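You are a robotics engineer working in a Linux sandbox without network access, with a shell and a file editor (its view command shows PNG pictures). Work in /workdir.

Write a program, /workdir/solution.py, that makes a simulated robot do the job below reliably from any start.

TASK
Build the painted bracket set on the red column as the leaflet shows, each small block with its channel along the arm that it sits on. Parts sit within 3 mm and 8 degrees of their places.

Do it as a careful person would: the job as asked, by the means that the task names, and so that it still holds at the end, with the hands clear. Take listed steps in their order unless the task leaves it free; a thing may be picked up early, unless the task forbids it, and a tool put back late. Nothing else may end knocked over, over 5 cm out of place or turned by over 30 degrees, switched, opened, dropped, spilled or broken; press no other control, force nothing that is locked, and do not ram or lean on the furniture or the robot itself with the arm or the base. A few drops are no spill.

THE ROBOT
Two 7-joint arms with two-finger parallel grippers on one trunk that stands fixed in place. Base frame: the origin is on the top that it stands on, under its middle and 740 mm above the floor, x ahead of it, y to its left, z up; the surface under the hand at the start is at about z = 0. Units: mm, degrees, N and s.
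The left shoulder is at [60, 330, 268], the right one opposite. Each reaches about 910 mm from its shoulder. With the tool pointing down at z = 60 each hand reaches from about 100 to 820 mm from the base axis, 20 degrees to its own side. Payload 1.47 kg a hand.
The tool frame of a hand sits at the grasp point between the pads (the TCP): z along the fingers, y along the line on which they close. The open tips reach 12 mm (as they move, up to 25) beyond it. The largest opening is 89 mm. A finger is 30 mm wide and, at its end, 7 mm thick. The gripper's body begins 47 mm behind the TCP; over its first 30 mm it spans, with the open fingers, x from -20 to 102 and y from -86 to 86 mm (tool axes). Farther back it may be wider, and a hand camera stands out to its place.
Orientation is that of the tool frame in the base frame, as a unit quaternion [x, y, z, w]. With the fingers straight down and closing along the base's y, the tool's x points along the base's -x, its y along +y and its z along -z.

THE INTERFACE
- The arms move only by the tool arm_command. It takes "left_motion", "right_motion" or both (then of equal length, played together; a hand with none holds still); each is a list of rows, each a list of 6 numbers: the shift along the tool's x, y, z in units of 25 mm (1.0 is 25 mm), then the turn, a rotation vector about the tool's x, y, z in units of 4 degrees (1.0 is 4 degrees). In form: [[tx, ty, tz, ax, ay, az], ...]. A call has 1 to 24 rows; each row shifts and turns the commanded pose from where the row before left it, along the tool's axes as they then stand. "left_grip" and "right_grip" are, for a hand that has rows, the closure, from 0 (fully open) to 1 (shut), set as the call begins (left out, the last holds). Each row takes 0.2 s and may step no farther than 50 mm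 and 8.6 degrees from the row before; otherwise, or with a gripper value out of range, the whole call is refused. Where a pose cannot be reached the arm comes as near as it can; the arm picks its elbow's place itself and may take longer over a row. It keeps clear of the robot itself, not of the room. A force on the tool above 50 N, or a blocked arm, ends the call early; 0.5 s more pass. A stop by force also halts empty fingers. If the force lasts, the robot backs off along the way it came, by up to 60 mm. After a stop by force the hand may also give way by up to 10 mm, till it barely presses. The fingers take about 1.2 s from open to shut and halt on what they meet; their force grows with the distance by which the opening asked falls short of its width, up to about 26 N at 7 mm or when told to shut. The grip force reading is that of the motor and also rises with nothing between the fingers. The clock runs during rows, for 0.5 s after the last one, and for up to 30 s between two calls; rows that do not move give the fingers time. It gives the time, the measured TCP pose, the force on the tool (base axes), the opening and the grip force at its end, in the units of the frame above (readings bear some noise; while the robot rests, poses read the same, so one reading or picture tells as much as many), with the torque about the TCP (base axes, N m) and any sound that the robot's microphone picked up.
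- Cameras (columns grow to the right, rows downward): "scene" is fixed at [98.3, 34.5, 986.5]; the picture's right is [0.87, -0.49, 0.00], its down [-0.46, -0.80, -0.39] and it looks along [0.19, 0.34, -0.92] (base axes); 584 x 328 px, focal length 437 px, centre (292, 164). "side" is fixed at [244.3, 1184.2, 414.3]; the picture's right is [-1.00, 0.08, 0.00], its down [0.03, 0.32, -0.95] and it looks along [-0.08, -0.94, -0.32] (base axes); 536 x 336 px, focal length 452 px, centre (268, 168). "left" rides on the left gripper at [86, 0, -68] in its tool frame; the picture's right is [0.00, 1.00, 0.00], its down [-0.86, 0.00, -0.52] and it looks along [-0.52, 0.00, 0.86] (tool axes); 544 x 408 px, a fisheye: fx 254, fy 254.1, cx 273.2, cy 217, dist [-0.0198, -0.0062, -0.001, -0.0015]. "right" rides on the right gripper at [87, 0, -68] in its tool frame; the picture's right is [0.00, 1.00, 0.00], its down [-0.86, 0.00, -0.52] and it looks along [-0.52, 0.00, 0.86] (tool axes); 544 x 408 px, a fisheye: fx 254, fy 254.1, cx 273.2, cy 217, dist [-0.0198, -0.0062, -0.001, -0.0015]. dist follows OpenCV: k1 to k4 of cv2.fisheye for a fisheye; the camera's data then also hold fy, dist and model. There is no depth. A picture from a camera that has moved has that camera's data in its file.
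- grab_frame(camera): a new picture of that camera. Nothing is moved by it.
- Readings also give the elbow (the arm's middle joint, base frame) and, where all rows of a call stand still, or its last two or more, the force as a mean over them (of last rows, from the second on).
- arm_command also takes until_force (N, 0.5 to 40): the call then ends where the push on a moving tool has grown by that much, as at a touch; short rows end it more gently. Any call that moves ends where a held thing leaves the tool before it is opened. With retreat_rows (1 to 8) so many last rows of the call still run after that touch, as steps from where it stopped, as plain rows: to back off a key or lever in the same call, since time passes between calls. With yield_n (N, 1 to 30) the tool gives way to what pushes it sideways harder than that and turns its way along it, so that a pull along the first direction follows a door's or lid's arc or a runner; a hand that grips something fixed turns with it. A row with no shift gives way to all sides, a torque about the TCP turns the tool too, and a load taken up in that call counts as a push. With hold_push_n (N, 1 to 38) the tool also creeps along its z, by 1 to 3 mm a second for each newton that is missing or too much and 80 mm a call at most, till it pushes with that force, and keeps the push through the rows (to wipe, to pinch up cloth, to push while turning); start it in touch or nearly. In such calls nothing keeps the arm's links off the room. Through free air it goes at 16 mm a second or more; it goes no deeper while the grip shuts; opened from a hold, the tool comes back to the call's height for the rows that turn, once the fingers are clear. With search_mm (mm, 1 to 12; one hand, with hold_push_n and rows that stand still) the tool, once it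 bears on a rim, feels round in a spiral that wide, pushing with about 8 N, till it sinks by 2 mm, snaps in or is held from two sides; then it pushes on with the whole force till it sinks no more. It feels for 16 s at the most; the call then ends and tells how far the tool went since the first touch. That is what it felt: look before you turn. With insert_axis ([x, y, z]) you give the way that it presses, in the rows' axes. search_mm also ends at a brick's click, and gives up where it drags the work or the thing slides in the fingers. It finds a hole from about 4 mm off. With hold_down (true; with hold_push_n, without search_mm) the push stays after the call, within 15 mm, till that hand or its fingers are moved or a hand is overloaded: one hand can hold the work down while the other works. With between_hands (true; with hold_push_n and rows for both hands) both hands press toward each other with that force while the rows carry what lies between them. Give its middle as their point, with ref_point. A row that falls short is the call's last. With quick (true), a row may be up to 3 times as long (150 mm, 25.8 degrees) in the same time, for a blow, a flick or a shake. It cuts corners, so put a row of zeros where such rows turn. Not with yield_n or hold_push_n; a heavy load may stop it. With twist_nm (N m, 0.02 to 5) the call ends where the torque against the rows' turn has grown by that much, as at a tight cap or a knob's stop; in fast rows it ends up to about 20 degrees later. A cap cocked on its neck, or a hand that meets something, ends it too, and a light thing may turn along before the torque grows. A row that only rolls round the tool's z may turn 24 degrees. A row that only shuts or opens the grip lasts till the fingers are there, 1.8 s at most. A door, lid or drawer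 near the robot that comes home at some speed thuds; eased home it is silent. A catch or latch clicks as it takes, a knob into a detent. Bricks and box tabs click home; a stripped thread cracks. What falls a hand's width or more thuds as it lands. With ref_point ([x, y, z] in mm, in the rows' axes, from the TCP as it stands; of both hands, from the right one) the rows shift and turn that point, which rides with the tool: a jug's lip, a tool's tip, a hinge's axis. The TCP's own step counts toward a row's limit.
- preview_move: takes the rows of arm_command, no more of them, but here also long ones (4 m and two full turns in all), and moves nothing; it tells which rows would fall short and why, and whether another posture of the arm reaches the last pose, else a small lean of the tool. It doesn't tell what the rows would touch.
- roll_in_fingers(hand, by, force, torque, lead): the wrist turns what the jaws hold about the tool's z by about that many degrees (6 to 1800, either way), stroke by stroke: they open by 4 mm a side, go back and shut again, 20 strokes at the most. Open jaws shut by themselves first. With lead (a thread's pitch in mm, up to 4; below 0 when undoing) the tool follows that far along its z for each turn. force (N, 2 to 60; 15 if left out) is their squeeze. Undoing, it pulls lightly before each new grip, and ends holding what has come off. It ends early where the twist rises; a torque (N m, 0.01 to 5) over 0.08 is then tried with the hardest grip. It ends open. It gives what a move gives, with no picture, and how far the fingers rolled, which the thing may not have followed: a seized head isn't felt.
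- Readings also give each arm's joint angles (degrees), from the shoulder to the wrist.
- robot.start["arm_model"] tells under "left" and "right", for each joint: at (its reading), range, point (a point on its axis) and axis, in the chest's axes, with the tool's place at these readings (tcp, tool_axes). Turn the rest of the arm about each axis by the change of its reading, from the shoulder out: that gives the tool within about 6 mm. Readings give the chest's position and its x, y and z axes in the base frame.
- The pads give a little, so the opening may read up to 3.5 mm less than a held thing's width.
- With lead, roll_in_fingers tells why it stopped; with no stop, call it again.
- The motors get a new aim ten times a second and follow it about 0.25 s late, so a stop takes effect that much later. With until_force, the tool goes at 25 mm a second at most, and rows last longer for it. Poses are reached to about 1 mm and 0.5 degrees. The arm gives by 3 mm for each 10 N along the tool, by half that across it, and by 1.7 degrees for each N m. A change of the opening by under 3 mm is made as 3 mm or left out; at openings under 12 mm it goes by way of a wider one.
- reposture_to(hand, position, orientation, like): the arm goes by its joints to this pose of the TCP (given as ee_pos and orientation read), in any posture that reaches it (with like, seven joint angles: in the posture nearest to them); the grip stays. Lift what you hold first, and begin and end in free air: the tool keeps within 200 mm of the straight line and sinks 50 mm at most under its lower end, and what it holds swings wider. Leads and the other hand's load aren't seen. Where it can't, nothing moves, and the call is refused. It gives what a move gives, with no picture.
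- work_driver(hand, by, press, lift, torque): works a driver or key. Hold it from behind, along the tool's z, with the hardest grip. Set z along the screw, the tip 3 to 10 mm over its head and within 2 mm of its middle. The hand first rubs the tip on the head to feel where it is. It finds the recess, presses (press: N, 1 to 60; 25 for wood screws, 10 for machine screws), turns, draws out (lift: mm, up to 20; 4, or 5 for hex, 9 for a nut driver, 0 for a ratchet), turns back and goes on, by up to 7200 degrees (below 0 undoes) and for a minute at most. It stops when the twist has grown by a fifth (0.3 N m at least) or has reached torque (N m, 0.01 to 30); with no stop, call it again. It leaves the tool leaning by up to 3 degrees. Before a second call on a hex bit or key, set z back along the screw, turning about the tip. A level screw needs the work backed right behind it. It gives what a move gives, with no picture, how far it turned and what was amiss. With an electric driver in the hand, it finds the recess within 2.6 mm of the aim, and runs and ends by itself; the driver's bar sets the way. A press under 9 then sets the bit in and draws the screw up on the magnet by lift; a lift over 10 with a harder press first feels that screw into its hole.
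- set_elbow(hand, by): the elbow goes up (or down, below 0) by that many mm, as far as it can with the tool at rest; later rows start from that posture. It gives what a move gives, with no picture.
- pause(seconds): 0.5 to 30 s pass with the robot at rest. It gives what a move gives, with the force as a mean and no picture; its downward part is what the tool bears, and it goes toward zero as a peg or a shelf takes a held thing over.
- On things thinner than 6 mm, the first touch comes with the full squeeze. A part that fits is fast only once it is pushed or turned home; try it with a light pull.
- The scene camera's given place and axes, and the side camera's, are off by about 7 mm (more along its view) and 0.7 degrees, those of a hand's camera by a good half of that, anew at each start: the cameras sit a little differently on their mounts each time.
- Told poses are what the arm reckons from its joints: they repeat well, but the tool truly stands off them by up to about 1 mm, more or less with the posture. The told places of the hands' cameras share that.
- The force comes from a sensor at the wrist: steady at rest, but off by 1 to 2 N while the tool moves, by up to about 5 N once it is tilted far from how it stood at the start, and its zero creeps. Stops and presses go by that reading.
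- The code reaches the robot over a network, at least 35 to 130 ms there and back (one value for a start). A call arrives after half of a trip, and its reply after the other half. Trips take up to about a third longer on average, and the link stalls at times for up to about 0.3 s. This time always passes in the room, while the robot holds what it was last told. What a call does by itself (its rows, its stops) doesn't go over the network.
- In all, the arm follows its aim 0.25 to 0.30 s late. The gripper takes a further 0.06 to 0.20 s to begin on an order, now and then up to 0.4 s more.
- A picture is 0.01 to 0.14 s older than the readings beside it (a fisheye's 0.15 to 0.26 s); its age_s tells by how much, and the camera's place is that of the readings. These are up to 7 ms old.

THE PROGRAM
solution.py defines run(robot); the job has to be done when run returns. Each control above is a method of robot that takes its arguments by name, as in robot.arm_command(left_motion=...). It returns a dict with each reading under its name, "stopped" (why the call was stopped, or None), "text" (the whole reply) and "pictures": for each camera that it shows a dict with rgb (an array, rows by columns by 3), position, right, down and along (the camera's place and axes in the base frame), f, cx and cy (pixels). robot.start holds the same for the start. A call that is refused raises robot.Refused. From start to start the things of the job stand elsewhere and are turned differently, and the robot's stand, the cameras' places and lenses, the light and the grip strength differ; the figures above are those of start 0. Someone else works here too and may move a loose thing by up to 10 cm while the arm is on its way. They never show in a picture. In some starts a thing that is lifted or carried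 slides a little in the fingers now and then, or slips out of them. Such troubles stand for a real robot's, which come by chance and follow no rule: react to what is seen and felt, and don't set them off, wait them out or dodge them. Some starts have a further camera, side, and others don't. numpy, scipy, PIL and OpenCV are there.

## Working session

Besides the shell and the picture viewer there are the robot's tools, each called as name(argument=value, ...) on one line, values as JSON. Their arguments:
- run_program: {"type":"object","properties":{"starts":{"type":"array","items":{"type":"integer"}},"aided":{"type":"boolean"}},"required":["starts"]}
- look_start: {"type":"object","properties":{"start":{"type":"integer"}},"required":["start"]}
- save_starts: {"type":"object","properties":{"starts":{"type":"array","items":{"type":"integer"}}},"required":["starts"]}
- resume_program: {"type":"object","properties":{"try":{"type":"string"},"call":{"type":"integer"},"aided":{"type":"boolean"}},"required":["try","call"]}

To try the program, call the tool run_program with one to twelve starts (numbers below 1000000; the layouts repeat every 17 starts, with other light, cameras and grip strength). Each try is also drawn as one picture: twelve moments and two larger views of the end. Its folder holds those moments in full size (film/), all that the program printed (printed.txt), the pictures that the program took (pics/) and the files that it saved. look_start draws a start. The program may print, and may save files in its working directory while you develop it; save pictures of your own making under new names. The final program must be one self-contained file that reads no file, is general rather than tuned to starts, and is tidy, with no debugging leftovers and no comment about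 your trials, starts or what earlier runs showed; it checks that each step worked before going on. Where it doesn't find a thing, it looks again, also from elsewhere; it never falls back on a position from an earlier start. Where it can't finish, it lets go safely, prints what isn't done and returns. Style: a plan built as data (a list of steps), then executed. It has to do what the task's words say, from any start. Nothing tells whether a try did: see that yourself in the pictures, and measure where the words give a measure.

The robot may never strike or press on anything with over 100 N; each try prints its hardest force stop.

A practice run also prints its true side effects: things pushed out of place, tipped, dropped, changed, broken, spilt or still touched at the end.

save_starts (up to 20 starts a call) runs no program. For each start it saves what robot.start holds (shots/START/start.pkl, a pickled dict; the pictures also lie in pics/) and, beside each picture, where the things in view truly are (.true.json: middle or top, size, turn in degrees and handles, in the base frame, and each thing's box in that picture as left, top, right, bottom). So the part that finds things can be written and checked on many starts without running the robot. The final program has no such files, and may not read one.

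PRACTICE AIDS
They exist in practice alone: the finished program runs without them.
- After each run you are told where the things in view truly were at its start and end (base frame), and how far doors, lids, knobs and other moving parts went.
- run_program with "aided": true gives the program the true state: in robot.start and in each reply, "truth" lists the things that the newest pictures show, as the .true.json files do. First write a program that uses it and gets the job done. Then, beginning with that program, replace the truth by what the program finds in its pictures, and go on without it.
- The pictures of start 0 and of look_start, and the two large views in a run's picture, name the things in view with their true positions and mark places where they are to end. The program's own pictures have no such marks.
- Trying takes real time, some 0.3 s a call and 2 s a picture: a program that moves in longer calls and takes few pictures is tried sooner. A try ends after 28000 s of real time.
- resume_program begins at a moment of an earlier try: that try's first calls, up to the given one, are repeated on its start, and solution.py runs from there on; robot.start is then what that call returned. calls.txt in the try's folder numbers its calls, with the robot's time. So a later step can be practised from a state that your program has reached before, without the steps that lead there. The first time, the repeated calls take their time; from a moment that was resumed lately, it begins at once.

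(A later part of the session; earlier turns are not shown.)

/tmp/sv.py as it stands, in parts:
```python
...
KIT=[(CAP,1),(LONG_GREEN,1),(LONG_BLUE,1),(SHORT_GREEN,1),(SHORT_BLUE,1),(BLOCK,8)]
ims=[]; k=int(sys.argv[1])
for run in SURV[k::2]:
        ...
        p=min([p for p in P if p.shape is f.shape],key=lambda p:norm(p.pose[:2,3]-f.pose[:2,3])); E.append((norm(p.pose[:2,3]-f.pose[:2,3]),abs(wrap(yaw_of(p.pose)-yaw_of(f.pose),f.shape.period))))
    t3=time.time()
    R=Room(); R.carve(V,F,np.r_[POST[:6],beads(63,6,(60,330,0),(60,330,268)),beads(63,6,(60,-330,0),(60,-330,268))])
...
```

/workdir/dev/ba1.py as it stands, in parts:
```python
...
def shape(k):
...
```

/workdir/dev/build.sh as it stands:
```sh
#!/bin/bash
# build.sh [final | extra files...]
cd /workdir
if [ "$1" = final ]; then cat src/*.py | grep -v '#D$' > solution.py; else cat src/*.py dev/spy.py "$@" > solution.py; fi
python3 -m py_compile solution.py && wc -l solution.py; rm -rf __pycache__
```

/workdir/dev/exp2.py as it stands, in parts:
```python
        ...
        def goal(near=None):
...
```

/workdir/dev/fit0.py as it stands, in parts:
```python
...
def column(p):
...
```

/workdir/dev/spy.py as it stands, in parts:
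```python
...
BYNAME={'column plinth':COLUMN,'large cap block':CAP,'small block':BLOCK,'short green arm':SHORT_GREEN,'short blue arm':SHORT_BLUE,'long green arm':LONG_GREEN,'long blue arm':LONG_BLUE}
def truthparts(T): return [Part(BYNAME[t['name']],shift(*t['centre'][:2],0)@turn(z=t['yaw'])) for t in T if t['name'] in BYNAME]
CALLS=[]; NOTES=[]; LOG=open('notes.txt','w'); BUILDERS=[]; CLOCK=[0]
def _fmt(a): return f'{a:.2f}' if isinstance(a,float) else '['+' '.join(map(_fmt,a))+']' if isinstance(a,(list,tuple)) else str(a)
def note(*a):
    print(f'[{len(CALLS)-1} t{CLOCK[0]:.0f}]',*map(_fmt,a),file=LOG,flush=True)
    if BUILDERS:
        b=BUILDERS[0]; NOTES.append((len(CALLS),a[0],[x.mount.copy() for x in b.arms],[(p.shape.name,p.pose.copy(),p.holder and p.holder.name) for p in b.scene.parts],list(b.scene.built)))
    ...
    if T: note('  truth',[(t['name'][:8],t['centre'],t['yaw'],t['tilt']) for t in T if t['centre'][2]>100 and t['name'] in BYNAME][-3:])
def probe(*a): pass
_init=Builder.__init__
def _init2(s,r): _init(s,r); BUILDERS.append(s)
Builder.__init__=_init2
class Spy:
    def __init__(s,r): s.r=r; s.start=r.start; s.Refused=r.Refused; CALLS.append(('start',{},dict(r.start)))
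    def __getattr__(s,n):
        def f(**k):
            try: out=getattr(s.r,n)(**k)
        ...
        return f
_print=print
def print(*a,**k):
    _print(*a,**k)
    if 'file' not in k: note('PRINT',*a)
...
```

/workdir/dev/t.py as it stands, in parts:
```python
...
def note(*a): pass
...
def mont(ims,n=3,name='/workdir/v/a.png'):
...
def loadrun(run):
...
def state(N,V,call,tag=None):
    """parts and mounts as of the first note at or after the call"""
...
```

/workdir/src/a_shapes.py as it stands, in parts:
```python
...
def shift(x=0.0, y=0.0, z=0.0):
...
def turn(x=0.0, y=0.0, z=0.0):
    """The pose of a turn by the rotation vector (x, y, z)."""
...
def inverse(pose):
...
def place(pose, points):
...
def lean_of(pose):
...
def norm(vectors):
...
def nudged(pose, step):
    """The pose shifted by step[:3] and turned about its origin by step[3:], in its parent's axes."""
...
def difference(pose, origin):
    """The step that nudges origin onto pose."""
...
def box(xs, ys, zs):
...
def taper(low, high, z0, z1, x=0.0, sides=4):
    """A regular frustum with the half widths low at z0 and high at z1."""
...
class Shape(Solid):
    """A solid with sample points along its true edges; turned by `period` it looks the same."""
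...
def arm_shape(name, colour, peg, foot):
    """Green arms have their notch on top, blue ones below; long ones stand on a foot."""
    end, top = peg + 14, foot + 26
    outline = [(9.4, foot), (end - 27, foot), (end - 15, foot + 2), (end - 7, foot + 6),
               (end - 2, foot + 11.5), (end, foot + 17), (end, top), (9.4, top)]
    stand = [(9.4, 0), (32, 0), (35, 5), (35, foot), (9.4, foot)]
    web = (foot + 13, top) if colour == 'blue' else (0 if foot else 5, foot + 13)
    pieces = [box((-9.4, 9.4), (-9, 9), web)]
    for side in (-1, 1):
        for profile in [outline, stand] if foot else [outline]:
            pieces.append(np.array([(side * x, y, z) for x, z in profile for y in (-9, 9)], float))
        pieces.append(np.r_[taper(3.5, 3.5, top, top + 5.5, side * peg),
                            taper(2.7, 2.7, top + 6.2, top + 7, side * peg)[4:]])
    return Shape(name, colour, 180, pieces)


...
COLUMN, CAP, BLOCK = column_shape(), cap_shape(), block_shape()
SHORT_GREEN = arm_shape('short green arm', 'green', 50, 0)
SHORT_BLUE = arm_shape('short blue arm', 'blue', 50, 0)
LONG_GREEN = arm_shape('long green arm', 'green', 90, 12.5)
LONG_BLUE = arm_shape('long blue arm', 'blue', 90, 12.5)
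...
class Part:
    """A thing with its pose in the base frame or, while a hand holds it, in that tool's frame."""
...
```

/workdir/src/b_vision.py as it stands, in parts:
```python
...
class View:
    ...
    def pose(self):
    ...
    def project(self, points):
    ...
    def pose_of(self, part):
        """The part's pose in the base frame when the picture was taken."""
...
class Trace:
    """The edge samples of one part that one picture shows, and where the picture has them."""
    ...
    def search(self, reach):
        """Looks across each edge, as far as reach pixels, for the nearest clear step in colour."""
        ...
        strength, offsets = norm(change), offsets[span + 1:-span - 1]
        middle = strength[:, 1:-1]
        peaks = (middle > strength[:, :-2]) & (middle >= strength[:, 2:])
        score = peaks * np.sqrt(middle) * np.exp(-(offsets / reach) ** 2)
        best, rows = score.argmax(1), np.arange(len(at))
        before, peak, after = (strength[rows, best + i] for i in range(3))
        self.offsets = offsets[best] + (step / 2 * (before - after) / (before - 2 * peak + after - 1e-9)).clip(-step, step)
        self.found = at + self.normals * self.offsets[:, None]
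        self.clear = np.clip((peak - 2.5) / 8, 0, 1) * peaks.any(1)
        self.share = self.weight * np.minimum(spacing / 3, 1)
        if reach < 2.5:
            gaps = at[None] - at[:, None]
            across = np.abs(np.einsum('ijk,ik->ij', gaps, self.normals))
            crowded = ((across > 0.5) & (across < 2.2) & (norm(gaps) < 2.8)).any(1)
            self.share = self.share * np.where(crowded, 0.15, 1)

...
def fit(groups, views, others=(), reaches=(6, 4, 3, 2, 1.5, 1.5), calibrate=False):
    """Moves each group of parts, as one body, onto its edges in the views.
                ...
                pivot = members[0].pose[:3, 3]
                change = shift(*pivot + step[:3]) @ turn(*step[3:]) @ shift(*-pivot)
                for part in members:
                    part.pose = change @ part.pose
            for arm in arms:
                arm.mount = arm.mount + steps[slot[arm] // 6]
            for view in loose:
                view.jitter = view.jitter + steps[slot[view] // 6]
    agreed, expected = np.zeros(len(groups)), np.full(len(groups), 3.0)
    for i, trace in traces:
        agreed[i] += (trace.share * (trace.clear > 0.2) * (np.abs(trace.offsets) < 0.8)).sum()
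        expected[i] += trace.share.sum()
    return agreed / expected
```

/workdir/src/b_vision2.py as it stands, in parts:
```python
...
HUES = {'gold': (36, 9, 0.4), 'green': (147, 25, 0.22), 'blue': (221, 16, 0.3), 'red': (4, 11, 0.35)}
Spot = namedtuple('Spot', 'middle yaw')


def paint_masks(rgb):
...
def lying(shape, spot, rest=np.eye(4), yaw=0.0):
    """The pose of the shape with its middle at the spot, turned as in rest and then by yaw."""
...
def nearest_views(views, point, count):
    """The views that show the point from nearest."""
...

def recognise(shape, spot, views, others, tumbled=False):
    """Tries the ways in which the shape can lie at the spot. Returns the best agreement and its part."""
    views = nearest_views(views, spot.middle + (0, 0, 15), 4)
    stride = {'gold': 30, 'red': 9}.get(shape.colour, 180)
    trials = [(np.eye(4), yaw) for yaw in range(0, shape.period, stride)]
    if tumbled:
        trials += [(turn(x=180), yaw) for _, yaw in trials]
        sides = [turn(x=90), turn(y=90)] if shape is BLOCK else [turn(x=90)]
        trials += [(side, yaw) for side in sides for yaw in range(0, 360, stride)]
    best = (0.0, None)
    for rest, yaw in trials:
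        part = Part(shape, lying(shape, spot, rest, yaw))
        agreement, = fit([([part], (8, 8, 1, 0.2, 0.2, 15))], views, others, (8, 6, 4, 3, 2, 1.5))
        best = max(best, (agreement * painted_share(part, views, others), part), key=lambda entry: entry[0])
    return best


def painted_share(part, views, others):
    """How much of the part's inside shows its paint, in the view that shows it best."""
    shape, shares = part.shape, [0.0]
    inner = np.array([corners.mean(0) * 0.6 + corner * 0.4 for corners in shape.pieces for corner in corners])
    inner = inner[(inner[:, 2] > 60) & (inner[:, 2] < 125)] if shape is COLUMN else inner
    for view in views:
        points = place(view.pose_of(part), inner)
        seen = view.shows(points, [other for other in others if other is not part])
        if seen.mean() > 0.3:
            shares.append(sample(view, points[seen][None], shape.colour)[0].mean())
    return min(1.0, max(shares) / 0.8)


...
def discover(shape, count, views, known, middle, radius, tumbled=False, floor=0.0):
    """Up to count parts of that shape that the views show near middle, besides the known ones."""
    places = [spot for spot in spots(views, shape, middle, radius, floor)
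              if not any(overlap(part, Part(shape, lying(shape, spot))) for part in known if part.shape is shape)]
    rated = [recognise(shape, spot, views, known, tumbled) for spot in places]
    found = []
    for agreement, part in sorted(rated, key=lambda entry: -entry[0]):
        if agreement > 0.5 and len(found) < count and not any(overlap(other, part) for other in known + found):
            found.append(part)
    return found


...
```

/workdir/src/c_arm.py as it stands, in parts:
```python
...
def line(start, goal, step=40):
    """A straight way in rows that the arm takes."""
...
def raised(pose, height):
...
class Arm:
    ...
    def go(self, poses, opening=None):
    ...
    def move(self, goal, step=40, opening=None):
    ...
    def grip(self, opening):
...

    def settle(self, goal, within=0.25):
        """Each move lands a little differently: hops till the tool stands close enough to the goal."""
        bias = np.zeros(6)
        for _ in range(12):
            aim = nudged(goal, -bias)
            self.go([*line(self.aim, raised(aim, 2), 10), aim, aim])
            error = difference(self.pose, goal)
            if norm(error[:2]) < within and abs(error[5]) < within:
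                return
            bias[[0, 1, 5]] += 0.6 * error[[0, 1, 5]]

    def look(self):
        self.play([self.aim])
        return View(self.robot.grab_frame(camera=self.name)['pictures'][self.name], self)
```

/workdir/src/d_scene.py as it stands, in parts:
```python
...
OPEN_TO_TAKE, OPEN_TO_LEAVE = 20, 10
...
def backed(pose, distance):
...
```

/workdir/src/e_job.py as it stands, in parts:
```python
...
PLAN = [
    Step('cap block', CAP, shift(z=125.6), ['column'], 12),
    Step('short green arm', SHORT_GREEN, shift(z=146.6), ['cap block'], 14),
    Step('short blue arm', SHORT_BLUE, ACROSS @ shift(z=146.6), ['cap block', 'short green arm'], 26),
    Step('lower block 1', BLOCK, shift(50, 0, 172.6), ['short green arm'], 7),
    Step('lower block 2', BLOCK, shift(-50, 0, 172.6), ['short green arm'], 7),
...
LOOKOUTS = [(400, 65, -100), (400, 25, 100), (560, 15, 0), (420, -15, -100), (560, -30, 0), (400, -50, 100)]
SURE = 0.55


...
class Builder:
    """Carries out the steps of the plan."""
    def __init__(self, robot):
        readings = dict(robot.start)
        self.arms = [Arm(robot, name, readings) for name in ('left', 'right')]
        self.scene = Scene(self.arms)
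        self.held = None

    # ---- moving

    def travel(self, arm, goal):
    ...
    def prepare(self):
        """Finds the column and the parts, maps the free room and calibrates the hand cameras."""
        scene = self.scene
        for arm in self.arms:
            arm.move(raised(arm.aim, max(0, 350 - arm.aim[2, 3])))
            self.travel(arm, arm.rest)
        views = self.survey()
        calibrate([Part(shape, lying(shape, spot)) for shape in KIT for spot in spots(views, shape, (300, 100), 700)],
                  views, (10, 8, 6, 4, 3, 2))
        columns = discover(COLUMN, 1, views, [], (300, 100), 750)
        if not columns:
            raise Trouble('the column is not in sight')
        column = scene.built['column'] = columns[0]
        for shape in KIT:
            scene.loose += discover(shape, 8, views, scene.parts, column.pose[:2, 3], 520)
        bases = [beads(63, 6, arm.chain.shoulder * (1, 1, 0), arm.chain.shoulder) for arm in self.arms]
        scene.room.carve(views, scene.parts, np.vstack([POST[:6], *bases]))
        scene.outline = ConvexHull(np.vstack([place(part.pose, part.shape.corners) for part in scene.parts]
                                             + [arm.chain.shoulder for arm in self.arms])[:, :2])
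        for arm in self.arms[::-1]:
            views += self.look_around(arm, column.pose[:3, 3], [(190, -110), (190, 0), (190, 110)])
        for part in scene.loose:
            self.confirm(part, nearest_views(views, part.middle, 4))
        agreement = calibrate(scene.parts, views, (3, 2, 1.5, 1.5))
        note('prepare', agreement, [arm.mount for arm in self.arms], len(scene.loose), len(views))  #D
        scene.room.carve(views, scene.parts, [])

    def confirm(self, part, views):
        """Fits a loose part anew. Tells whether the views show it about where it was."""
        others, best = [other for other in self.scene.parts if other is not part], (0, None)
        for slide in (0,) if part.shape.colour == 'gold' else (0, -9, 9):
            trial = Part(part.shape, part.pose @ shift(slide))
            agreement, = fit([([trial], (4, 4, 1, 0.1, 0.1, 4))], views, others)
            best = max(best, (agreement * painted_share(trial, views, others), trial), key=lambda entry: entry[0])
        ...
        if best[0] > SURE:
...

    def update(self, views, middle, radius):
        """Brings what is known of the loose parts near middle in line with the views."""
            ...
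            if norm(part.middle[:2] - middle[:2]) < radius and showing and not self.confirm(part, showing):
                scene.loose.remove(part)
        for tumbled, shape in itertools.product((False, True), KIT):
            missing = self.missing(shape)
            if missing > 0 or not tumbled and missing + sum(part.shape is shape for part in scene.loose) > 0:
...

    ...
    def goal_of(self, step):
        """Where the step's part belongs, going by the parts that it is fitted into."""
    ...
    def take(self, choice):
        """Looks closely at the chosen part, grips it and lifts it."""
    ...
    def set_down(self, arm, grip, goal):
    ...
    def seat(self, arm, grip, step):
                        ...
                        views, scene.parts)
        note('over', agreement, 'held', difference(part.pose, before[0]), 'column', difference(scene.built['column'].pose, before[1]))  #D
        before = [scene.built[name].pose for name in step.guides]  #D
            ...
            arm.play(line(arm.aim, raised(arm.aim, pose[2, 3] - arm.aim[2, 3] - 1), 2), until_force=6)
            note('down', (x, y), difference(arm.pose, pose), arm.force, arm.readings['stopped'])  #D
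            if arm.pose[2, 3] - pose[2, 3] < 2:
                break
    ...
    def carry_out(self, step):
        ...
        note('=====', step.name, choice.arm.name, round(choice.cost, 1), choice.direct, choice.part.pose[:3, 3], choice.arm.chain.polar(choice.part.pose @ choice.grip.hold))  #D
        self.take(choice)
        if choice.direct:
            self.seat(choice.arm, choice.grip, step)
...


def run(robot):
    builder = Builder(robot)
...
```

View /workdir/v/a.png

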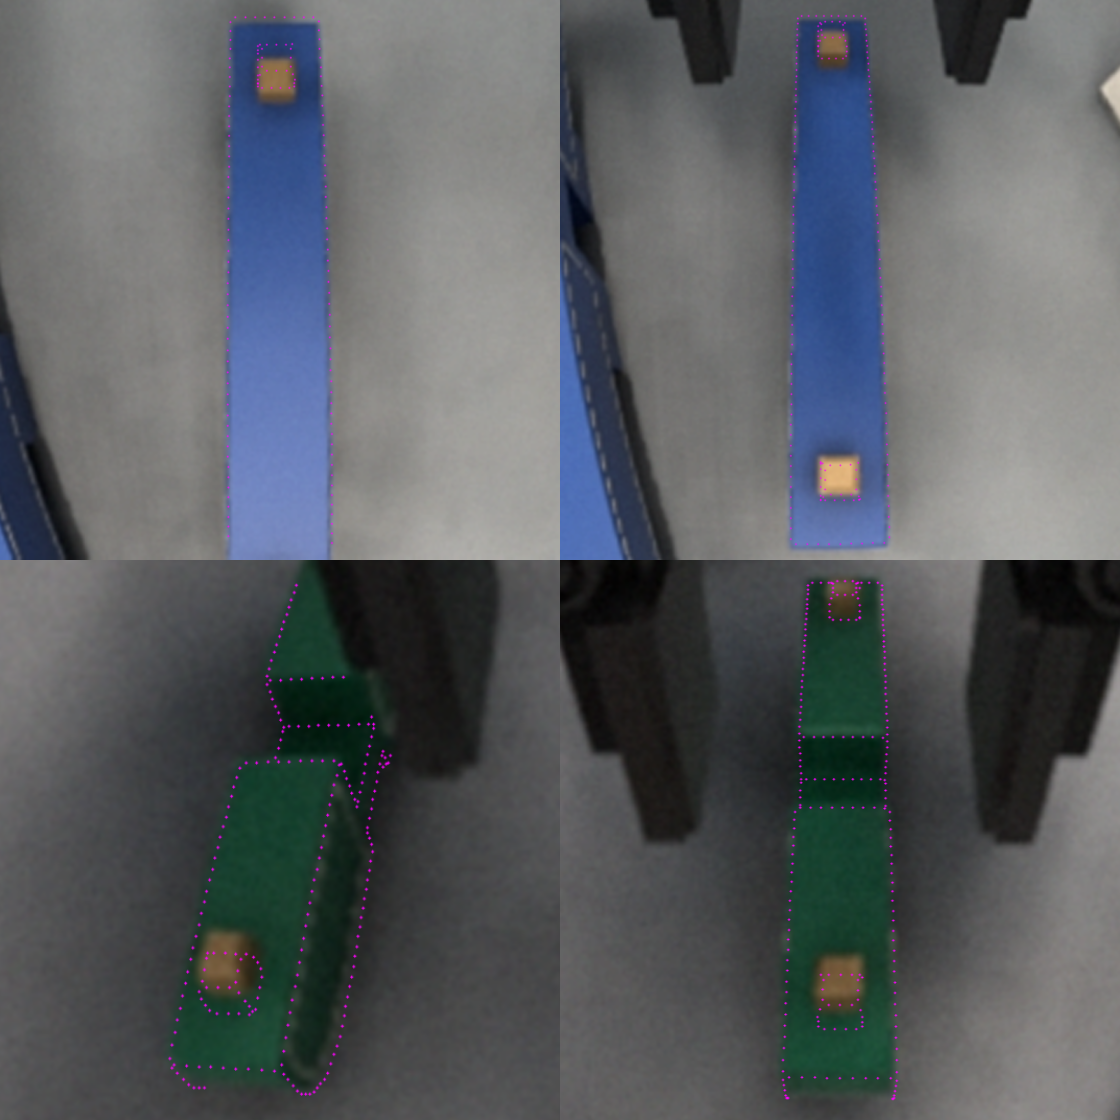

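```bash
cd /workdir && sed -i 's/265/264/g' /tmp/a.py && OMP_NUM_THREADS=1 python3 /tmp/a.py && cp v/a.png v/b.png
```

```text
short blue arm [0.96] [-0.51 -0.14  0.06  0.02 -0.01  0.11]
short green arm [0.73] [-0.67  0.61  0.38 -0.   -0.01 -0.02]
long green arm [0.81] [-0.54  0.22  0.42 -0.04  0.02  0.12]
long blue arm [0.94] [-0.58 -0.27  0.96 -0.02 -0.03 -0.01]
```

View /workdir/v/b.png

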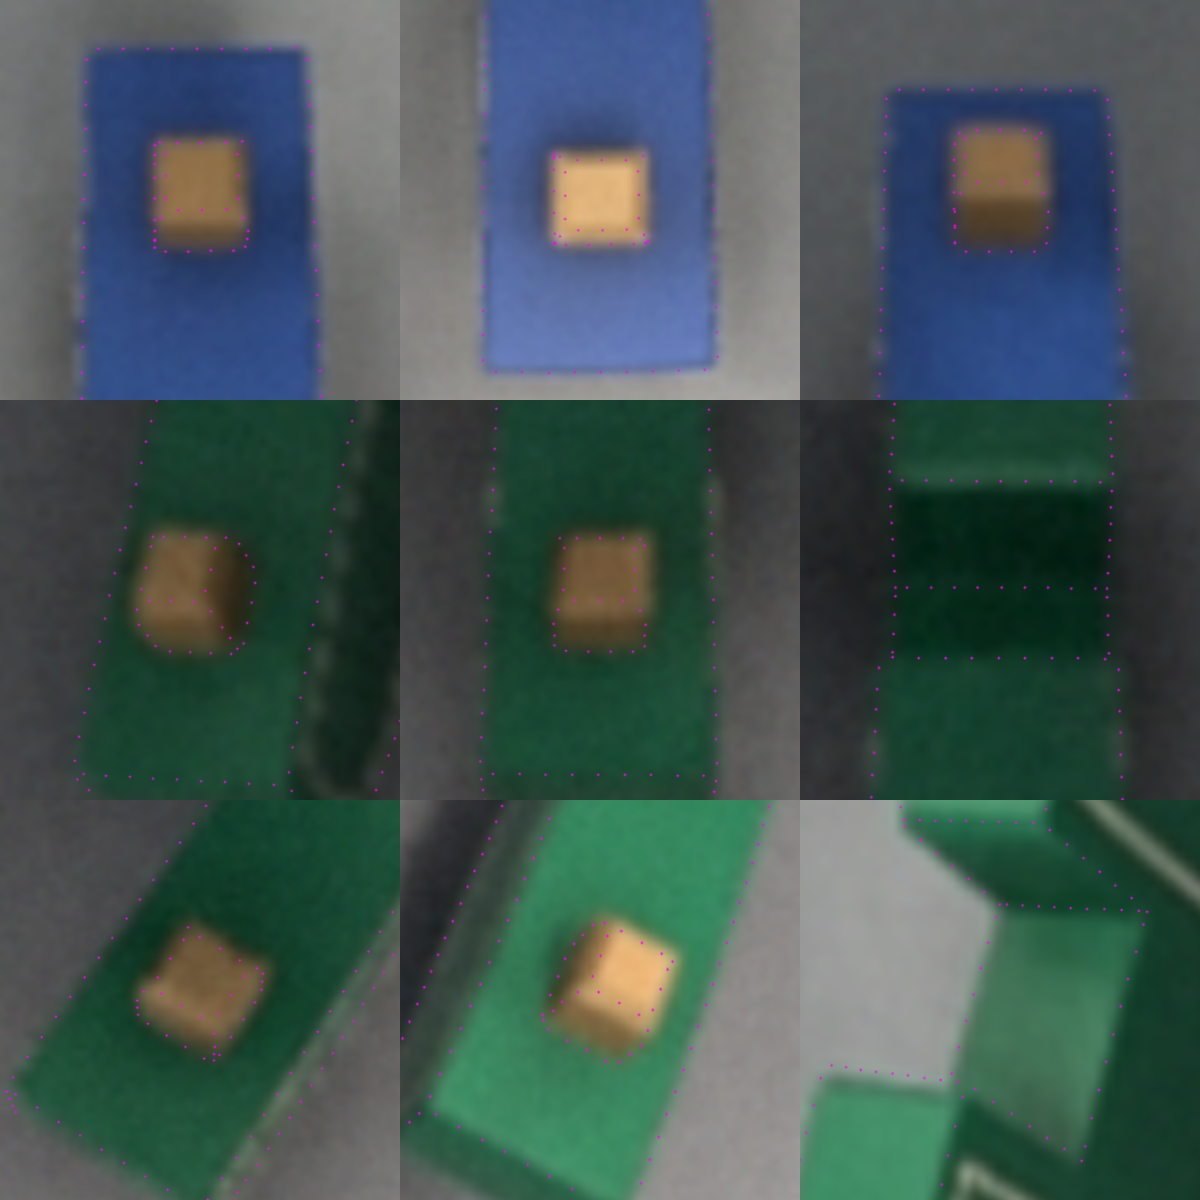

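```bash
cd /workdir && python3 - <<'E'
s=open('/workdir/src/a_shapes.py').read()
old=s[s.index("    end, top = peg + 14"):s.index("    return Shape(name, colour, 180, pieces)")]
new='''    end, top = peg + 14, foot + 26
    notch = [(9.4, top)] if colour == 'blue' else [(10.9, top), (9.4, top - 1.5)]
    outline = [(9.4, foot), (end - 27, foot), (end - 15, foot + 2), (end - 7, foot + 6),
               (end - 2, foot + 11.5), (end, foot + 17), (end, top), *notch]
    stand = [(9.4, 0), (32, 0), (35, 5), (35, foot), (9.4, foot)]
    web = (foot + 13, top) if colour == 'blue' else (0 if foot else 5, foot + 13)
    pieces = [box((-9.4, 9.4), (-9, 9), web)]
    for side in (-1, 1):
        for profile in [outline, stand] if foot else [outline]:
            pieces.append(np.array([(side * x, y, z) for x, z in profile for y in (-9, 9)], float))
        pieces.append(taper(3.5, 3.5, top, top + 6.8, side * peg))
'''
s=s.replace(old,new); open('/workdir/src/a_shapes.py','w').write(s)
s=open('/workdir/src/b_vision.py').read()
old=s[s.index("    agreed, expected = np.zeros(len(groups))"):]
new='''    agreed, expected = np.zeros((len(groups), 2)), np.full((len(groups), 2), 1.0)
    for i, trace in traces:
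        shares = trace.share[:, None] * (1 - trace.tangents[:, :2] ** 2)
        agreed[i] += shares[(trace.clear > 0.2) & (np.abs(trace.offsets) < 0.8)].sum(0)
        expected[i] += shares.sum(0)
    return np.sqrt((agreed / expected).prod(1))
'''
s=s.replace(old,new); open('/workdir/src/b_vision.py','w').write(s)
E
cat > /tmp/a.py <<'E'
exec(open('/workdir/dev/t.py').read())
V,C,N=loadrun('014_start3')
P=state(N,V,129,'prepare'); ims=[]
def show(v,p,S=5,crop=560):
    t=Trace(v,p,P); t.search(1.5); im=cv2.resize(np.clip(v.rgb*1.8,0,255).astype(np.uint8),None,fx=S,fy=S,interpolation=cv2.INTER_CUBIC)
    U=(v.project(place(v.pose_of(p),t.points))+.5)*S-.5
    for u,c,o,w in zip(U,t.clear,t.offsets,t.share): cv2.circle(im,(int(u[0]),int(u[1])),2 if w>.3 else 1,(255,0,0) if c<=.2 else (255,255,0) if abs(o)>=.8 else (255,255,255),-1)
    c=(U.min(0)+U.max(0))/2; r=(U.max(0)-U.min(0)).max()/2+25
    return cv2.resize(cv2.getRectSubPix(im,(int(2*r),int(2*r)),tuple(c)),(crop,crop),interpolation=cv2.INTER_AREA)[::-1,::-1]
for sh,calls in ((SHORT_BLUE,(258,261)),(SHORT_GREEN,(178,181)),(SHORT_GREEN,(206,209)),(LONG_GREEN,(178,181)),(LONG_GREEN,(258,261)),(LONG_BLUE,(258,261))):
    p=[x for x in P if x.shape is sh][0]; T=p.pose.copy(); out=[]
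    for sl in (-9,9,0):
        p.pose=T@shift(sl); out.append(np.r_[fit([([p],(4,4,1,.1,.1,4))],[V[c] for c in calls],P),(inverse(T)@p.pose)[0,3]])
    print(sh.name,*out)
    if sh is SHORT_GREEN and calls[0]==178: ims+=[show(V[c],p) for c in calls]
mont(ims,2)
E
OMP_NUM_THREADS=1 python3 /tmp/a.py
```

```text
short blue arm [ 0.52 -7.68] [ 0.4  10.17] [ 0.98 -0.31]
short green arm [ 0.22 -9.36] [0.33 7.82] [0.62 1.14]
short green arm [ 0.36 -8.3 ] [0.43 9.9 ] [0.67 0.09]
long green arm [ 0.3  -9.89] [0.38 7.43] [0.6  0.52]
long green arm [ 0.37 -6.76] [0.26 8.75] [ 0.85 -0.57]
long blue arm [ 0.43 -7.71] [0.47 9.15] [ 0.9 -0.3]
```

View /workdir/v/a.png

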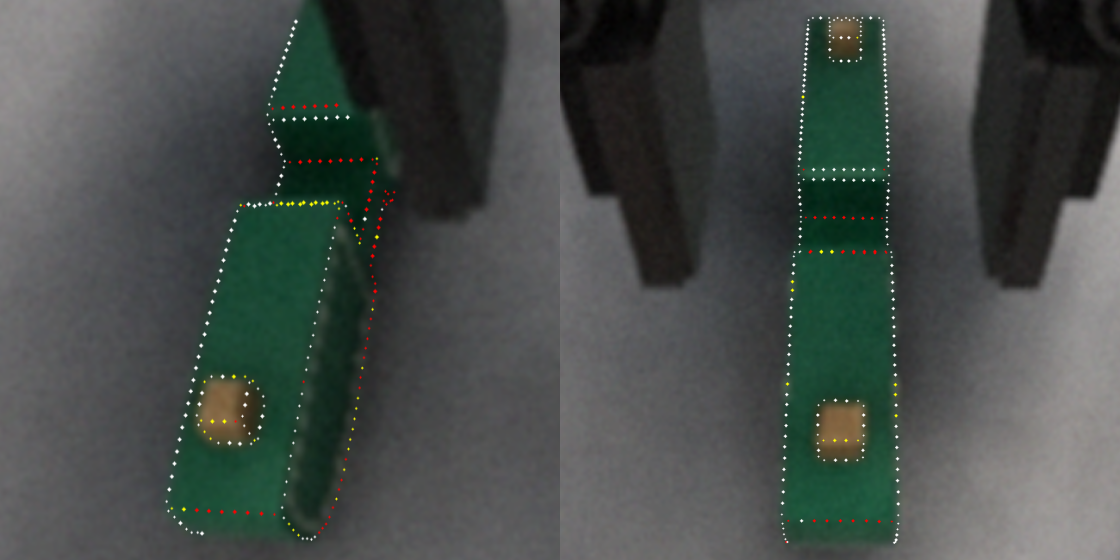

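```bash
cd /workdir && python3 - <<'E'
s=open('/workdir/src/b_vision.py').read()
s=s.replace('''        self.clear = np.clip((peak - 2.5) / 8, 0, 1) * peaks.any(1)''','''        gain = np.sqrt(90 / (colours.mean((1, 2)) + 15)).clip(1, 1.6)
        self.clear = np.clip((gain * peak - 2.5) / 8, 0, 1) * peaks.any(1)''')
open('/workdir/src/b_vision.py','w').write(s)
s=open('/workdir/src/b_vision2.py').read()
old=s[s.index("def recognise("):s.index("def painted_share")]
new='''def best_fit(shape, poses, views, others, doubt, reaches):
    """Fits the shape from each of the poses. Returns the best agreement and its part."""
    best = (0.0, None)
    for pose, slide in itertools.product(poses, (0, -9, 9) if shape.colour in ('green', 'blue') else (0,)):
        part = Part(shape, pose @ shift(slide))
        agreement, = fit([([part], doubt)], views, others, reaches)
        if agreement > best[0]:
            best = max(best, (agreement * painted_share(part, views, others), part), key=lambda entry: entry[0])
    return best


def recognise(shape, spot, views, others, tumbled=False):
    """Tries the ways in which the shape can lie at the spot. Returns the best agreement and its part."""
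    stride = {'gold': 30, 'red': 9}.get(shape.colour, 180)
    trials = [(np.eye(4), yaw) for yaw in range(0, shape.period, stride)]
    if tumbled:
        trials += [(turn(x=180), yaw) for _, yaw in trials]
        sides = [turn(x=90), turn(y=90)] if shape is BLOCK else [turn(x=90)]
        trials += [(side, yaw) for side in sides for yaw in range(0, 360, stride)]
    return best_fit(shape, [lying(shape, spot, rest, yaw) for rest, yaw in trials],
                    nearest_views(views, spot.middle + (0, 0, 15), 4), others,
                    (8, 8, 1, 0.2, 0.2, 15), (8, 6, 4, 3, 2, 1.5))


'''
s=s.replace(old,new)
s=s.replace("        if agreement > 0.5 and len(found)","        note('  rated', shape.name, agreement, part and part.middle, part and lean_of(part.pose))  #D\n        if agreement > SURE and len(found)")
s=s.replace("Spot = namedtuple('Spot', 'middle yaw')\n","Spot = namedtuple('Spot', 'middle yaw')\nSURE = 0.5\n")
open('/workdir/src/b_vision2.py','w').write(s)
s=open('/workdir/src/e_job.py').read()
s=s.replace("SURE = 0.55\n","")
old=s[s.index("        others, best = [other for other in self.scene.parts if"):s.index("    def update(")]
new='''        others = [other for other in self.scene.parts if other is not part]
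        agreement, fitted = best_fit(part.shape, [part.pose], views, others, (4, 4, 1, 0.1, 0.1, 4), (6, 4, 3, 2, 1.5, 1.5))
        note('confirm', part.shape.name, agreement, fitted and difference(fitted.pose, part.pose))  #D
        if agreement > SURE:
            part.pose = fitted.pose
        return agreement > SURE

'''
s=s.replace(old,new); open('/workdir/src/e_job.py','w').write(s)
s=open('/tmp/sv.py').read()
s=s.replace("ims=[]; k=","R_=[]\ndef note(*a): R_.append(a)\nims=[]; k=")
s=s[:s.index("    t3=time.time()")]+'''    good=[];bad=[]
    for _,n,a,m,l in R_:
        if m is None: continue
        (good if any(p.shape.name==n and norm(p.middle-m)<6 for p in P) else bad).append((round(float(a),2),n[:7]))
    R_.clear()
    print(run,len(F),'err',np.max(E,0),'good',sorted(good)[:3],'bad',sorted(bad)[::-1][:4],np.diff([t0,t1,t2]).round(),flush=True)
'''
open('/tmp/sv2.py','w').write(s)
E
export OMP_NUM_THREADS=1; python3 /tmp/a.py; (python3 /tmp/sv2.py 0 > /tmp/o0 2>&1 & python3 /tmp/sv2.py 1 > /tmp/o1 2>&1; wait); cat /tmp/o0 /tmp/o1
```

```text
short blue arm [ 0.52 -7.67] [ 0.38 10.1 ] [ 0.98 -0.31]
short green arm [ 0.25 -8.95] [0.3  9.58] [0.7  1.24]
short green arm [ 0.39 -8.41] [0.44 9.81] [0.73 0.17]
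long green arm [ 0.31 -9.93] [0.35 9.14] [0.6 0.5]
long green arm [ 0.36 -6.74] [0.29 8.78] [ 0.85 -0.56]
long blue arm [ 0.4 -7.7] [0.49 9.16] [ 0.91 -0.29]
013_start17 14 err [1.07 0.45] good [(0.71, 'small b'), (0.72, 'small b'), (0.74, 'small b')] bad [] [7. 8.]
013_start19 14 err [1.18 0.6 ] good [(0.79, 'short b'), (0.81, 'short g'), (0.84, 'long bl')] bad [(0.43, 'column'), (0.32, 'column')] [ 7. 12.]
013_start21 14 err [1.24 0.53] good [(0.81, 'short b'), (0.81, 'short g'), (0.86, 'small b')] bad [(0.46, 'column')] [ 7. 11.]
013_start24 14 err [1.06 0.89] good [(0.62, 'small b'), (0.68, 'column'), (0.69, 'small b')] bad [(0.36, 'small b'), (0.18, 'cap blo')] [ 7. 10.]
013_start28 14 err [1.15 0.77] good [(0.79, 'small b'), (0.81, 'small b'), (0.82, 'short b')] bad [(0.2, 'cap blo')] [ 7. 10.]
013_start32 14 err [1.33 0.81] good [(0.81, 'short b'), (0.81, 'short g'), (0.83, 'small b')] bad [(0.09, 'cap blo')] [ 7. 10.]
013_start18 14 err [1.68 0.65] good [(0.83, 'short g'), (0.83, 'small b'), (0.84, 'small b')] bad [(0.41, 'column')] [ 6. 10.]
013_start20 14 err [1.19 0.52] good [(0.78, 'short g'), (0.83, 'small b'), (0.88, 'short b')] bad [] [6. 9.]
013_start22 14 err [1.76 0.55] good [(0.8, 'short b'), (0.81, 'short g'), (0.87, 'small b')] bad [] [7. 9.]
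013_start26 14 err [1.81 0.51] good [(0.51, 'long gr'), (0.57, 'small b'), (0.69, 'short g')] bad [(0.28, 'column')] [ 7. 10.]
013_start31 14 err [1.67 0.54] good [(0.85, 'short g'), (0.88, 'long bl'), (0.88, 'small b')] bad [(0.14, 'cap blo'), (0.12, 'cap blo')] [ 7. 10.]
013_start33 14 err [1.13 0.47] good [(0.83, 'small b'), (0.84, 'short b'), (0.86, 'small b')] bad [(0.32, 'column'), (0.12, 'cap blo')] [ 7. 12.]
```

```bash
cd /workdir && python3 - <<'E'
s=open('/workdir/src/c_arm.py').read()
old=s[s.index("    def settle("):s.index("    def look(")]
new='''    def settle(self, goal):
        """Each move lands a little differently: hops till the tool stands close enough to the goal."""
        bias = np.zeros(6)
        for _ in range(4):
            aim = nudged(goal, -bias)
            self.go([*line(self.aim, raised(aim, 2), 10), aim, aim])
            error = difference(self.pose, goal)
            if norm(error[:2]) < 0.4 and abs(error[5]) < 0.3:
                return
            bias[[0, 1, 5]] += 0.6 * error[[0, 1, 5]]

'''
s=s.replace(old,new); open('/workdir/src/c_arm.py','w').write(s)
s=open('/workdir/src/e_job.py').read()
s=s.replace('''        note('prepare', agreement''','''        self.update(views, column.middle, 600)
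        note('prepare', agreement''').replace('''        for part in scene.loose:
            self.confirm(part, nearest_views(views, part.middle, 4))
''','')
s=s.replace("        self.held = None\n\n    # ---- moving","        self.held, self.busy = None, self.arms[0]\n\n    # ---- moving")
s=s.replace("        self.take(choice)\n","        self.busy, self.grip = choice.arm, choice.grip\n        self.take(choice)\n")
s=s.replace('''                scene.loose.remove(part)
                self.search(arm, part.middle)
                raise''','''                scene.loose.remove(part)
                raise''')
s=s.replace("        note('over', agreement,","        note_held(arm, part)  #D\n        note('over', agreement,")
s=s.replace("arm.readings['stopped'])  #D","bool(arm.readings['stopped']))  #D")
old=s[s.index("def run(robot):"):]
new='''    def recover(self, step):
        """After a step went wrong: empties the hand, lifts it and looks round."""
        arm, part = self.busy, self.held
        point = arm.pose[:3, 3] * (1, 1, 0)
        if part:
            arm.grip(0)
            if abs(arm.opening - self.grip.width) < 4:
                arm.move(raised(arm.aim, 45), 10)
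                self.set_down(arm, self.grip, self.goal_of(step))
            else:
                self.scene.loose.remove(part)
                self.held = None
        arm.grip(max(arm.opening, self.grip.width + OPEN_TO_LEAVE))
        arm.move(backed(arm.aim, 30), 10)
        self.search(arm, point)
        note_all(arm, self.scene)  #D


def run(robot):
    builder = Builder(robot)
    builder.prepare()
    for step in PLAN:
        for _ in range(4):
            try:
                if step.name not in builder.scene.built:
                    builder.carry_out(step)
            except Trouble as trouble:
                print(f'{step.name}: {trouble}')
                builder.recover(step)
        if step.name not in builder.scene.built:
            break
    for arm in builder.arms:
        builder.travel(arm, arm.rest)
'''
s=s.replace("\n\n"+old,"\n"+new); open('/workdir/src/e_job.py','w').write(s)
s=open('/workdir/dev/spy.py').read()
s=s.replace("def probe(*a): pass","""def probe(*a): pass
def note_held(arm,part):
    m=place(arm.pose,part.middle); T=[t for t in arm.readings.get('truth') or [] if BYNAME.get(t['name']) is part.shape]
    if T:
        t=min(T,key=lambda t:norm(t['centre']-m)); note('  true held',arm.pose[:3,:3].T@(t['centre']-m),'tilt',t['tilt'],'mine',lean_of(arm.pose@part.pose))
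def note_all(arm,scene):
    for t in arm.readings.get('truth') or []:
        if t['name'] in BYNAME and not any(p.shape is BYNAME[t['name']] and norm(p.middle-t['centre'])<5 for p in scene.parts): note('  UNKNOWN',t['name'],t['centre'],t['yaw'],t['tilt'],t['foot_top_z'])""")
s=s.replace("""    print(f'[{len(CALLS)-1}""","""    _print(f'[{len(CALLS)-1}""").replace("CALLS=[]; NOTES=[];","_print=print\nCALLS=[]; NOTES=[];").replace("_print=print\ndef print","def print")
open('/workdir/dev/spy.py','w').write(s)
E
cat > dev/n.sh <<'E'
#!/bin/bash
# n.sh run [pattern]
grep -v "rated\|  truth" /workdir/runs/$1/notes.txt | awk '/ prepare /{f=1} f' | grep -E "${2:-.}" | sed 's/  */ /g; s/\[ /[/g' | cut -c1-${W:-200}
E
chmod +x dev/n.sh; dev/build.sh
```

```text
1355 solution.py
```

run_program(starts=[3,7,9,11], aided=true)

```text
start 3: the program ran to its end; ended at 918 s after 687 calls; force stops 0; side effects: none; picture: runs/015_start3/film.png
truly, at the start (base frame, mm): column plinth middle [408.0, -78.0, 69.0], turned -168.0 degrees; large cap block middle [254.0, 19.0, 18.0], turned 57.0 degrees; short green arm middle [164.0, 179.0, 17.0], turned 106.0 degrees; short blue arm middle [418.0, 179.0, 17.0], turned 73.0 degrees; small block middle [155.0, 69.0, 11.0], turned -111.0 degrees; small block middle [304.0, -340.0, 11.0], turned -169.0 degrees; small block middle [262.0, -82.0, 11.0], turned 110.0 degrees; small block middle [245.0, -173.0, 11.0], turned -59.0 degrees; long green arm middle [271.0, 210.0, 23.0], turned 74.0 degrees; long blue arm middle [353.0, 203.0, 23.0], turned -89.0 degrees; small block middle [203.0, -73.0, 11.0], turned 39.0 degrees; small block middle [339.0, -247.0, 11.0], turned 64.0 degrees; small block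 middle [107.0, -11.0, 11.0], turned 145.0 degrees; small block middle [444.0, -235.0, 11.0], turned 19.0 degrees; leaflet middle [612.0, 1.0, 133.0], turned -90.0 degrees; marble slab middle [338.0, -485.0, 89.0], turned -90.0 degrees
truly, at the end (base frame, mm): column plinth middle [408.0, -78.0, 69.0], turned -168.0 degrees; large cap block middle [408.0, -78.0, 143.0], turned -168.0 degrees; short green arm middle [409.0, -78.0, 163.0], turned 12.0 degrees; short blue arm middle [409.0, -77.0, 163.0], turned -78.0 degrees; small block middle [427.0, -165.0, 221.0], turned -78.0 degrees; small block middle [496.0, -59.0, 221.0], turned 12.0 degrees; small block middle [359.0, -88.0, 183.0], turned -168.0 degrees; small block middle [398.0, -28.0, 183.0], turned 102.0 degrees; long green arm middle [408.0, -77.0, 195.0], turned -168.0 degrees; long blue arm middle [408.0, -77.0, 195.0], turned 102.0 degrees; small block middle [320.0, -96.0, 221.0], turned -168.0 degrees; small block middle [419.0, -126.0, 183.0], turned -78.0 degrees; small block middle [390.0, 10.0, 221.0], turned -78.0 degrees; small block middle [457.0, -67.0, 183.0], turned 12.0 degrees; carved bracket middle [244.0, -545.0, 46.0], turned -180.0 degrees; carved bracket middle [244.0, -505.0, 46.0], turned -180.0 degrees
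calls 688 pictures 98 cpu 126

start 7: the program ran to its end; ended at 542 s after 452 calls; force stops 0; side effects: none; picture: runs/015_start7/film.png
truly, at the start (base frame, mm): column plinth middle [322.0, 501.0, 69.0], turned -107.0 degrees; large cap block middle [505.0, 278.0, 18.0], turned 147.0 degrees; short green arm middle [251.0, 679.0, 17.0], turned 104.0 degrees; short blue arm middle [465.0, 626.0, 17.0], turned -92.0 degrees; small block middle [101.0, 483.0, 11.0], turned 71.0 degrees; small block middle [325.0, 293.0, 11.0], turned 27.0 degrees; small block middle [156.0, 279.0, 11.0], turned 148.0 degrees; small block middle [159.0, 375.0, 11.0], turned 145.0 degrees; long green arm middle [84.0, 645.0, 23.0], turned -123.0 degrees; long blue arm middle [385.0, 703.0, 23.0], turned -106.0 degrees; small block middle [263.0, 371.0, 11.0], turned 2.0 degrees; small block middle [194.0, 556.0, 11.0], turned 9.0 degrees; small block middle [406.0, 221.0, 11.0], turned 159.0 degrees; small block middle [287.0, 157.0, 11.0], turned -40.0 degrees; marble slab middle [338.0, 15.0, 89.0], turned -90.0 degrees; leaflet middle [567.0, -220.0, 133.0], turned -90.0 degrees
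truly, at the end (base frame, mm): column plinth middle [322.0, 501.0, 69.0], turned -107.0 degrees; large cap block middle [323.0, 501.0, 143.0], turned -107.0 degrees; short green arm middle [323.0, 501.0, 163.0], turned 163.0 degrees; short blue arm middle [323.0, 501.0, 163.0], turned 73.0 degrees; small block middle [101.0, 483.0, 11.0], turned 71.0 degrees; small block middle [309.0, 453.0, 183.0], turned 73.0 degrees; small block middle [156.0, 279.0, 11.0], turned 148.0 degrees; small block middle [159.0, 375.0, 11.0], turned 145.0 degrees; long green arm middle [84.0, 645.0, 23.0], turned -123.0 degrees; long blue arm middle [385.0, 703.0, 23.0], turned -106.0 degrees; small block middle [370.0, 486.0, 183.0], turned -17.0 degrees; small block middle [275.0, 515.0, 183.0], turned -17.0 degrees; small block middle [406.0, 221.0, 11.0], turned 159.0 degrees; small block middle [287.0, 157.0, 11.0], turned -40.0 degrees; grooved post middle [225.0, -433.0, 9.0], turned 87.0 degrees
short green arm: the short green arm was no longer in its place
lower block 4: the fingers met something at the small block
lower block 4: the fingers met something at the small block
lower block 4: the fingers met something at the small block
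lower block 4: the fingers met something at the small block
calls 453 pictures 65 cpu 46

start 9: the program ran to its end; ended at 867 s after 660 calls; force stops 0; side effects: none; picture: runs/015_start9/film.png
truly, at the start (base frame, mm): column plinth middle [317.0, -26.0, 69.0], turned -90.0 degrees; large cap block middle [452.0, -105.0, 18.0], turned -4.0 degrees; short green arm middle [212.0, 180.0, 17.0], turned -82.0 degrees; short blue arm middle [451.0, 81.0, 17.0], turned 69.0 degrees; small block middle [421.0, -25.0, 11.0], turned 149.0 degrees; small block middle [571.0, -242.0, 11.0], turned -132.0 degrees; small block middle [198.0, -181.0, 11.0], turned 53.0 degrees; small block middle [159.0, -62.0, 11.0], turned 120.0 degrees; long green arm middle [301.0, 197.0, 23.0], turned -87.0 degrees; long blue arm middle [361.0, 176.0, 23.0], turned -98.0 degrees; small block middle [500.0, -250.0, 11.0], turned 66.0 degrees; small block middle [422.0, -234.0, 11.0], turned -135.0 degrees; small block middle [343.0, -194.0, 11.0], turned 45.0 degrees; small block middle [266.0, -329.0, 11.0], turned 145.0 degrees; leaflet middle [606.0, 32.0, 133.0], turned -90.0 degrees; marble slab middle [338.0, -485.0, 89.0], turned -90.0 degrees
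truly, at the end (base frame, mm): column plinth middle [317.0, -26.0, 69.0], turned -90.0 degrees; large cap block middle [317.0, -26.0, 143.0], turned 1.0 degrees; short green arm middle [317.0, -26.0, 163.0], turned -90.0 degrees; short blue arm middle [317.0, -26.0, 163.0], turned -180.0 degrees; small block middle [317.0, -77.0, 183.0], turned 90.0 degrees; small block middle [406.0, -26.0, 221.0], turned -180.0 degrees; small block middle [367.0, -26.0, 183.0], turned -180.0 degrees; small block middle [317.0, 23.0, 183.0], turned 90.0 degrees; long green arm middle [317.0, -27.0, 195.0], turned -90.0 degrees; long blue arm middle [316.0, -27.0, 195.0], turned 0.0 degrees; small block middle [317.0, -116.0, 221.0], turned 90.0 degrees; small block middle [316.0, 63.0, 221.0], turned 90.0 degrees; small block middle [267.0, -27.0, 183.0], turned 0.0 degrees; small block middle [227.0, -27.0, 222.0], turned -179.0 degrees; carved bracket middle [244.0, -545.0, 46.0], turned -180.0 degrees; carved bracket middle [244.0, -505.0, 46.0], turned -180.0 degrees
calls 661 pictures 96 cpu 51

start 11: the program ran to its end; ended at 1059 s after 872 calls; force stops 0; side effects: none; picture: runs/015_start11/film.png
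truly, at the start (base frame, mm): column plinth middle [282.0, 394.0, 69.0], turned -94.0 degrees; large cap block middle [383.0, 256.0, 18.0], turned -102.0 degrees; short green arm middle [153.0, 632.0, 17.0], turned 145.0 degrees; short blue arm middle [418.0, 647.0, 17.0], turned -81.0 degrees; small block middle [432.0, 397.0, 11.0], turned -99.0 degrees; small block middle [109.0, 428.0, 11.0], turned -83.0 degrees; small block middle [410.0, 71.0, 11.0], turned 97.0 degrees; small block middle [410.0, 160.0, 11.0], turned -38.0 degrees; long green arm middle [174.0, 529.0, 23.0], turned 15.0 degrees; long blue arm middle [331.0, 634.0, 23.0], turned -100.0 degrees; small block middle [107.0, 196.0, 11.0], turned -92.0 degrees; small block middle [232.0, 198.0, 11.0], turned -67.0 degrees; small block middle [466.0, 273.0, 11.0], turned 43.0 degrees; small block middle [166.0, 216.0, 11.0], turned -111.0 degrees; marble slab middle [338.0, -85.0, 89.0], turned -90.0 degrees; carved bracket middle [244.0, -25.0, 46.0], turned 180.0 degrees
truly, at the end (base frame, mm): column plinth middle [282.0, 394.0, 69.0], turned -94.0 degrees; large cap block middle [282.0, 394.0, 143.0], turned 176.0 degrees; short green arm middle [283.0, 395.0, 163.0], turned -94.0 degrees; short blue arm middle [283.0, 395.0, 163.0], turned -4.0 degrees; small block middle [286.0, 445.0, 183.0], turned -94.0 degrees; small block middle [279.0, 345.0, 183.0], turned 86.0 degrees; small block middle [373.0, 390.0, 221.0], turned 176.0 degrees; small block middle [193.0, 401.0, 221.0], turned -3.0 degrees; long green arm middle [283.0, 396.0, 195.0], turned 86.0 degrees; long blue arm middle [283.0, 395.0, 195.0], turned -4.0 degrees; small block middle [277.0, 306.0, 221.0], turned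 86.0 degrees; small block middle [233.0, 398.0, 183.0], turned -4.0 degrees; small block middle [289.0, 485.0, 221.0], turned -94.0 degrees; small block middle [333.0, 392.0, 183.0], turned 176.0 degrees; grooved post middle [225.0, -533.0, 9.0], turned 87.0 degrees; grooved post middle [286.0, -533.0, 9.0], turned 93.0 degrees
cap block: the cap block does not go in
cap block: the left arm did not arrive: stopped in row 3 (left hand): the held thing left the tool; the commanded pose is now the measured one
lower block 3: the lower block 3 does not go in
long green arm: the long green arm cannot be gripped that way
calls 873 pictures 118 cpu 63
```

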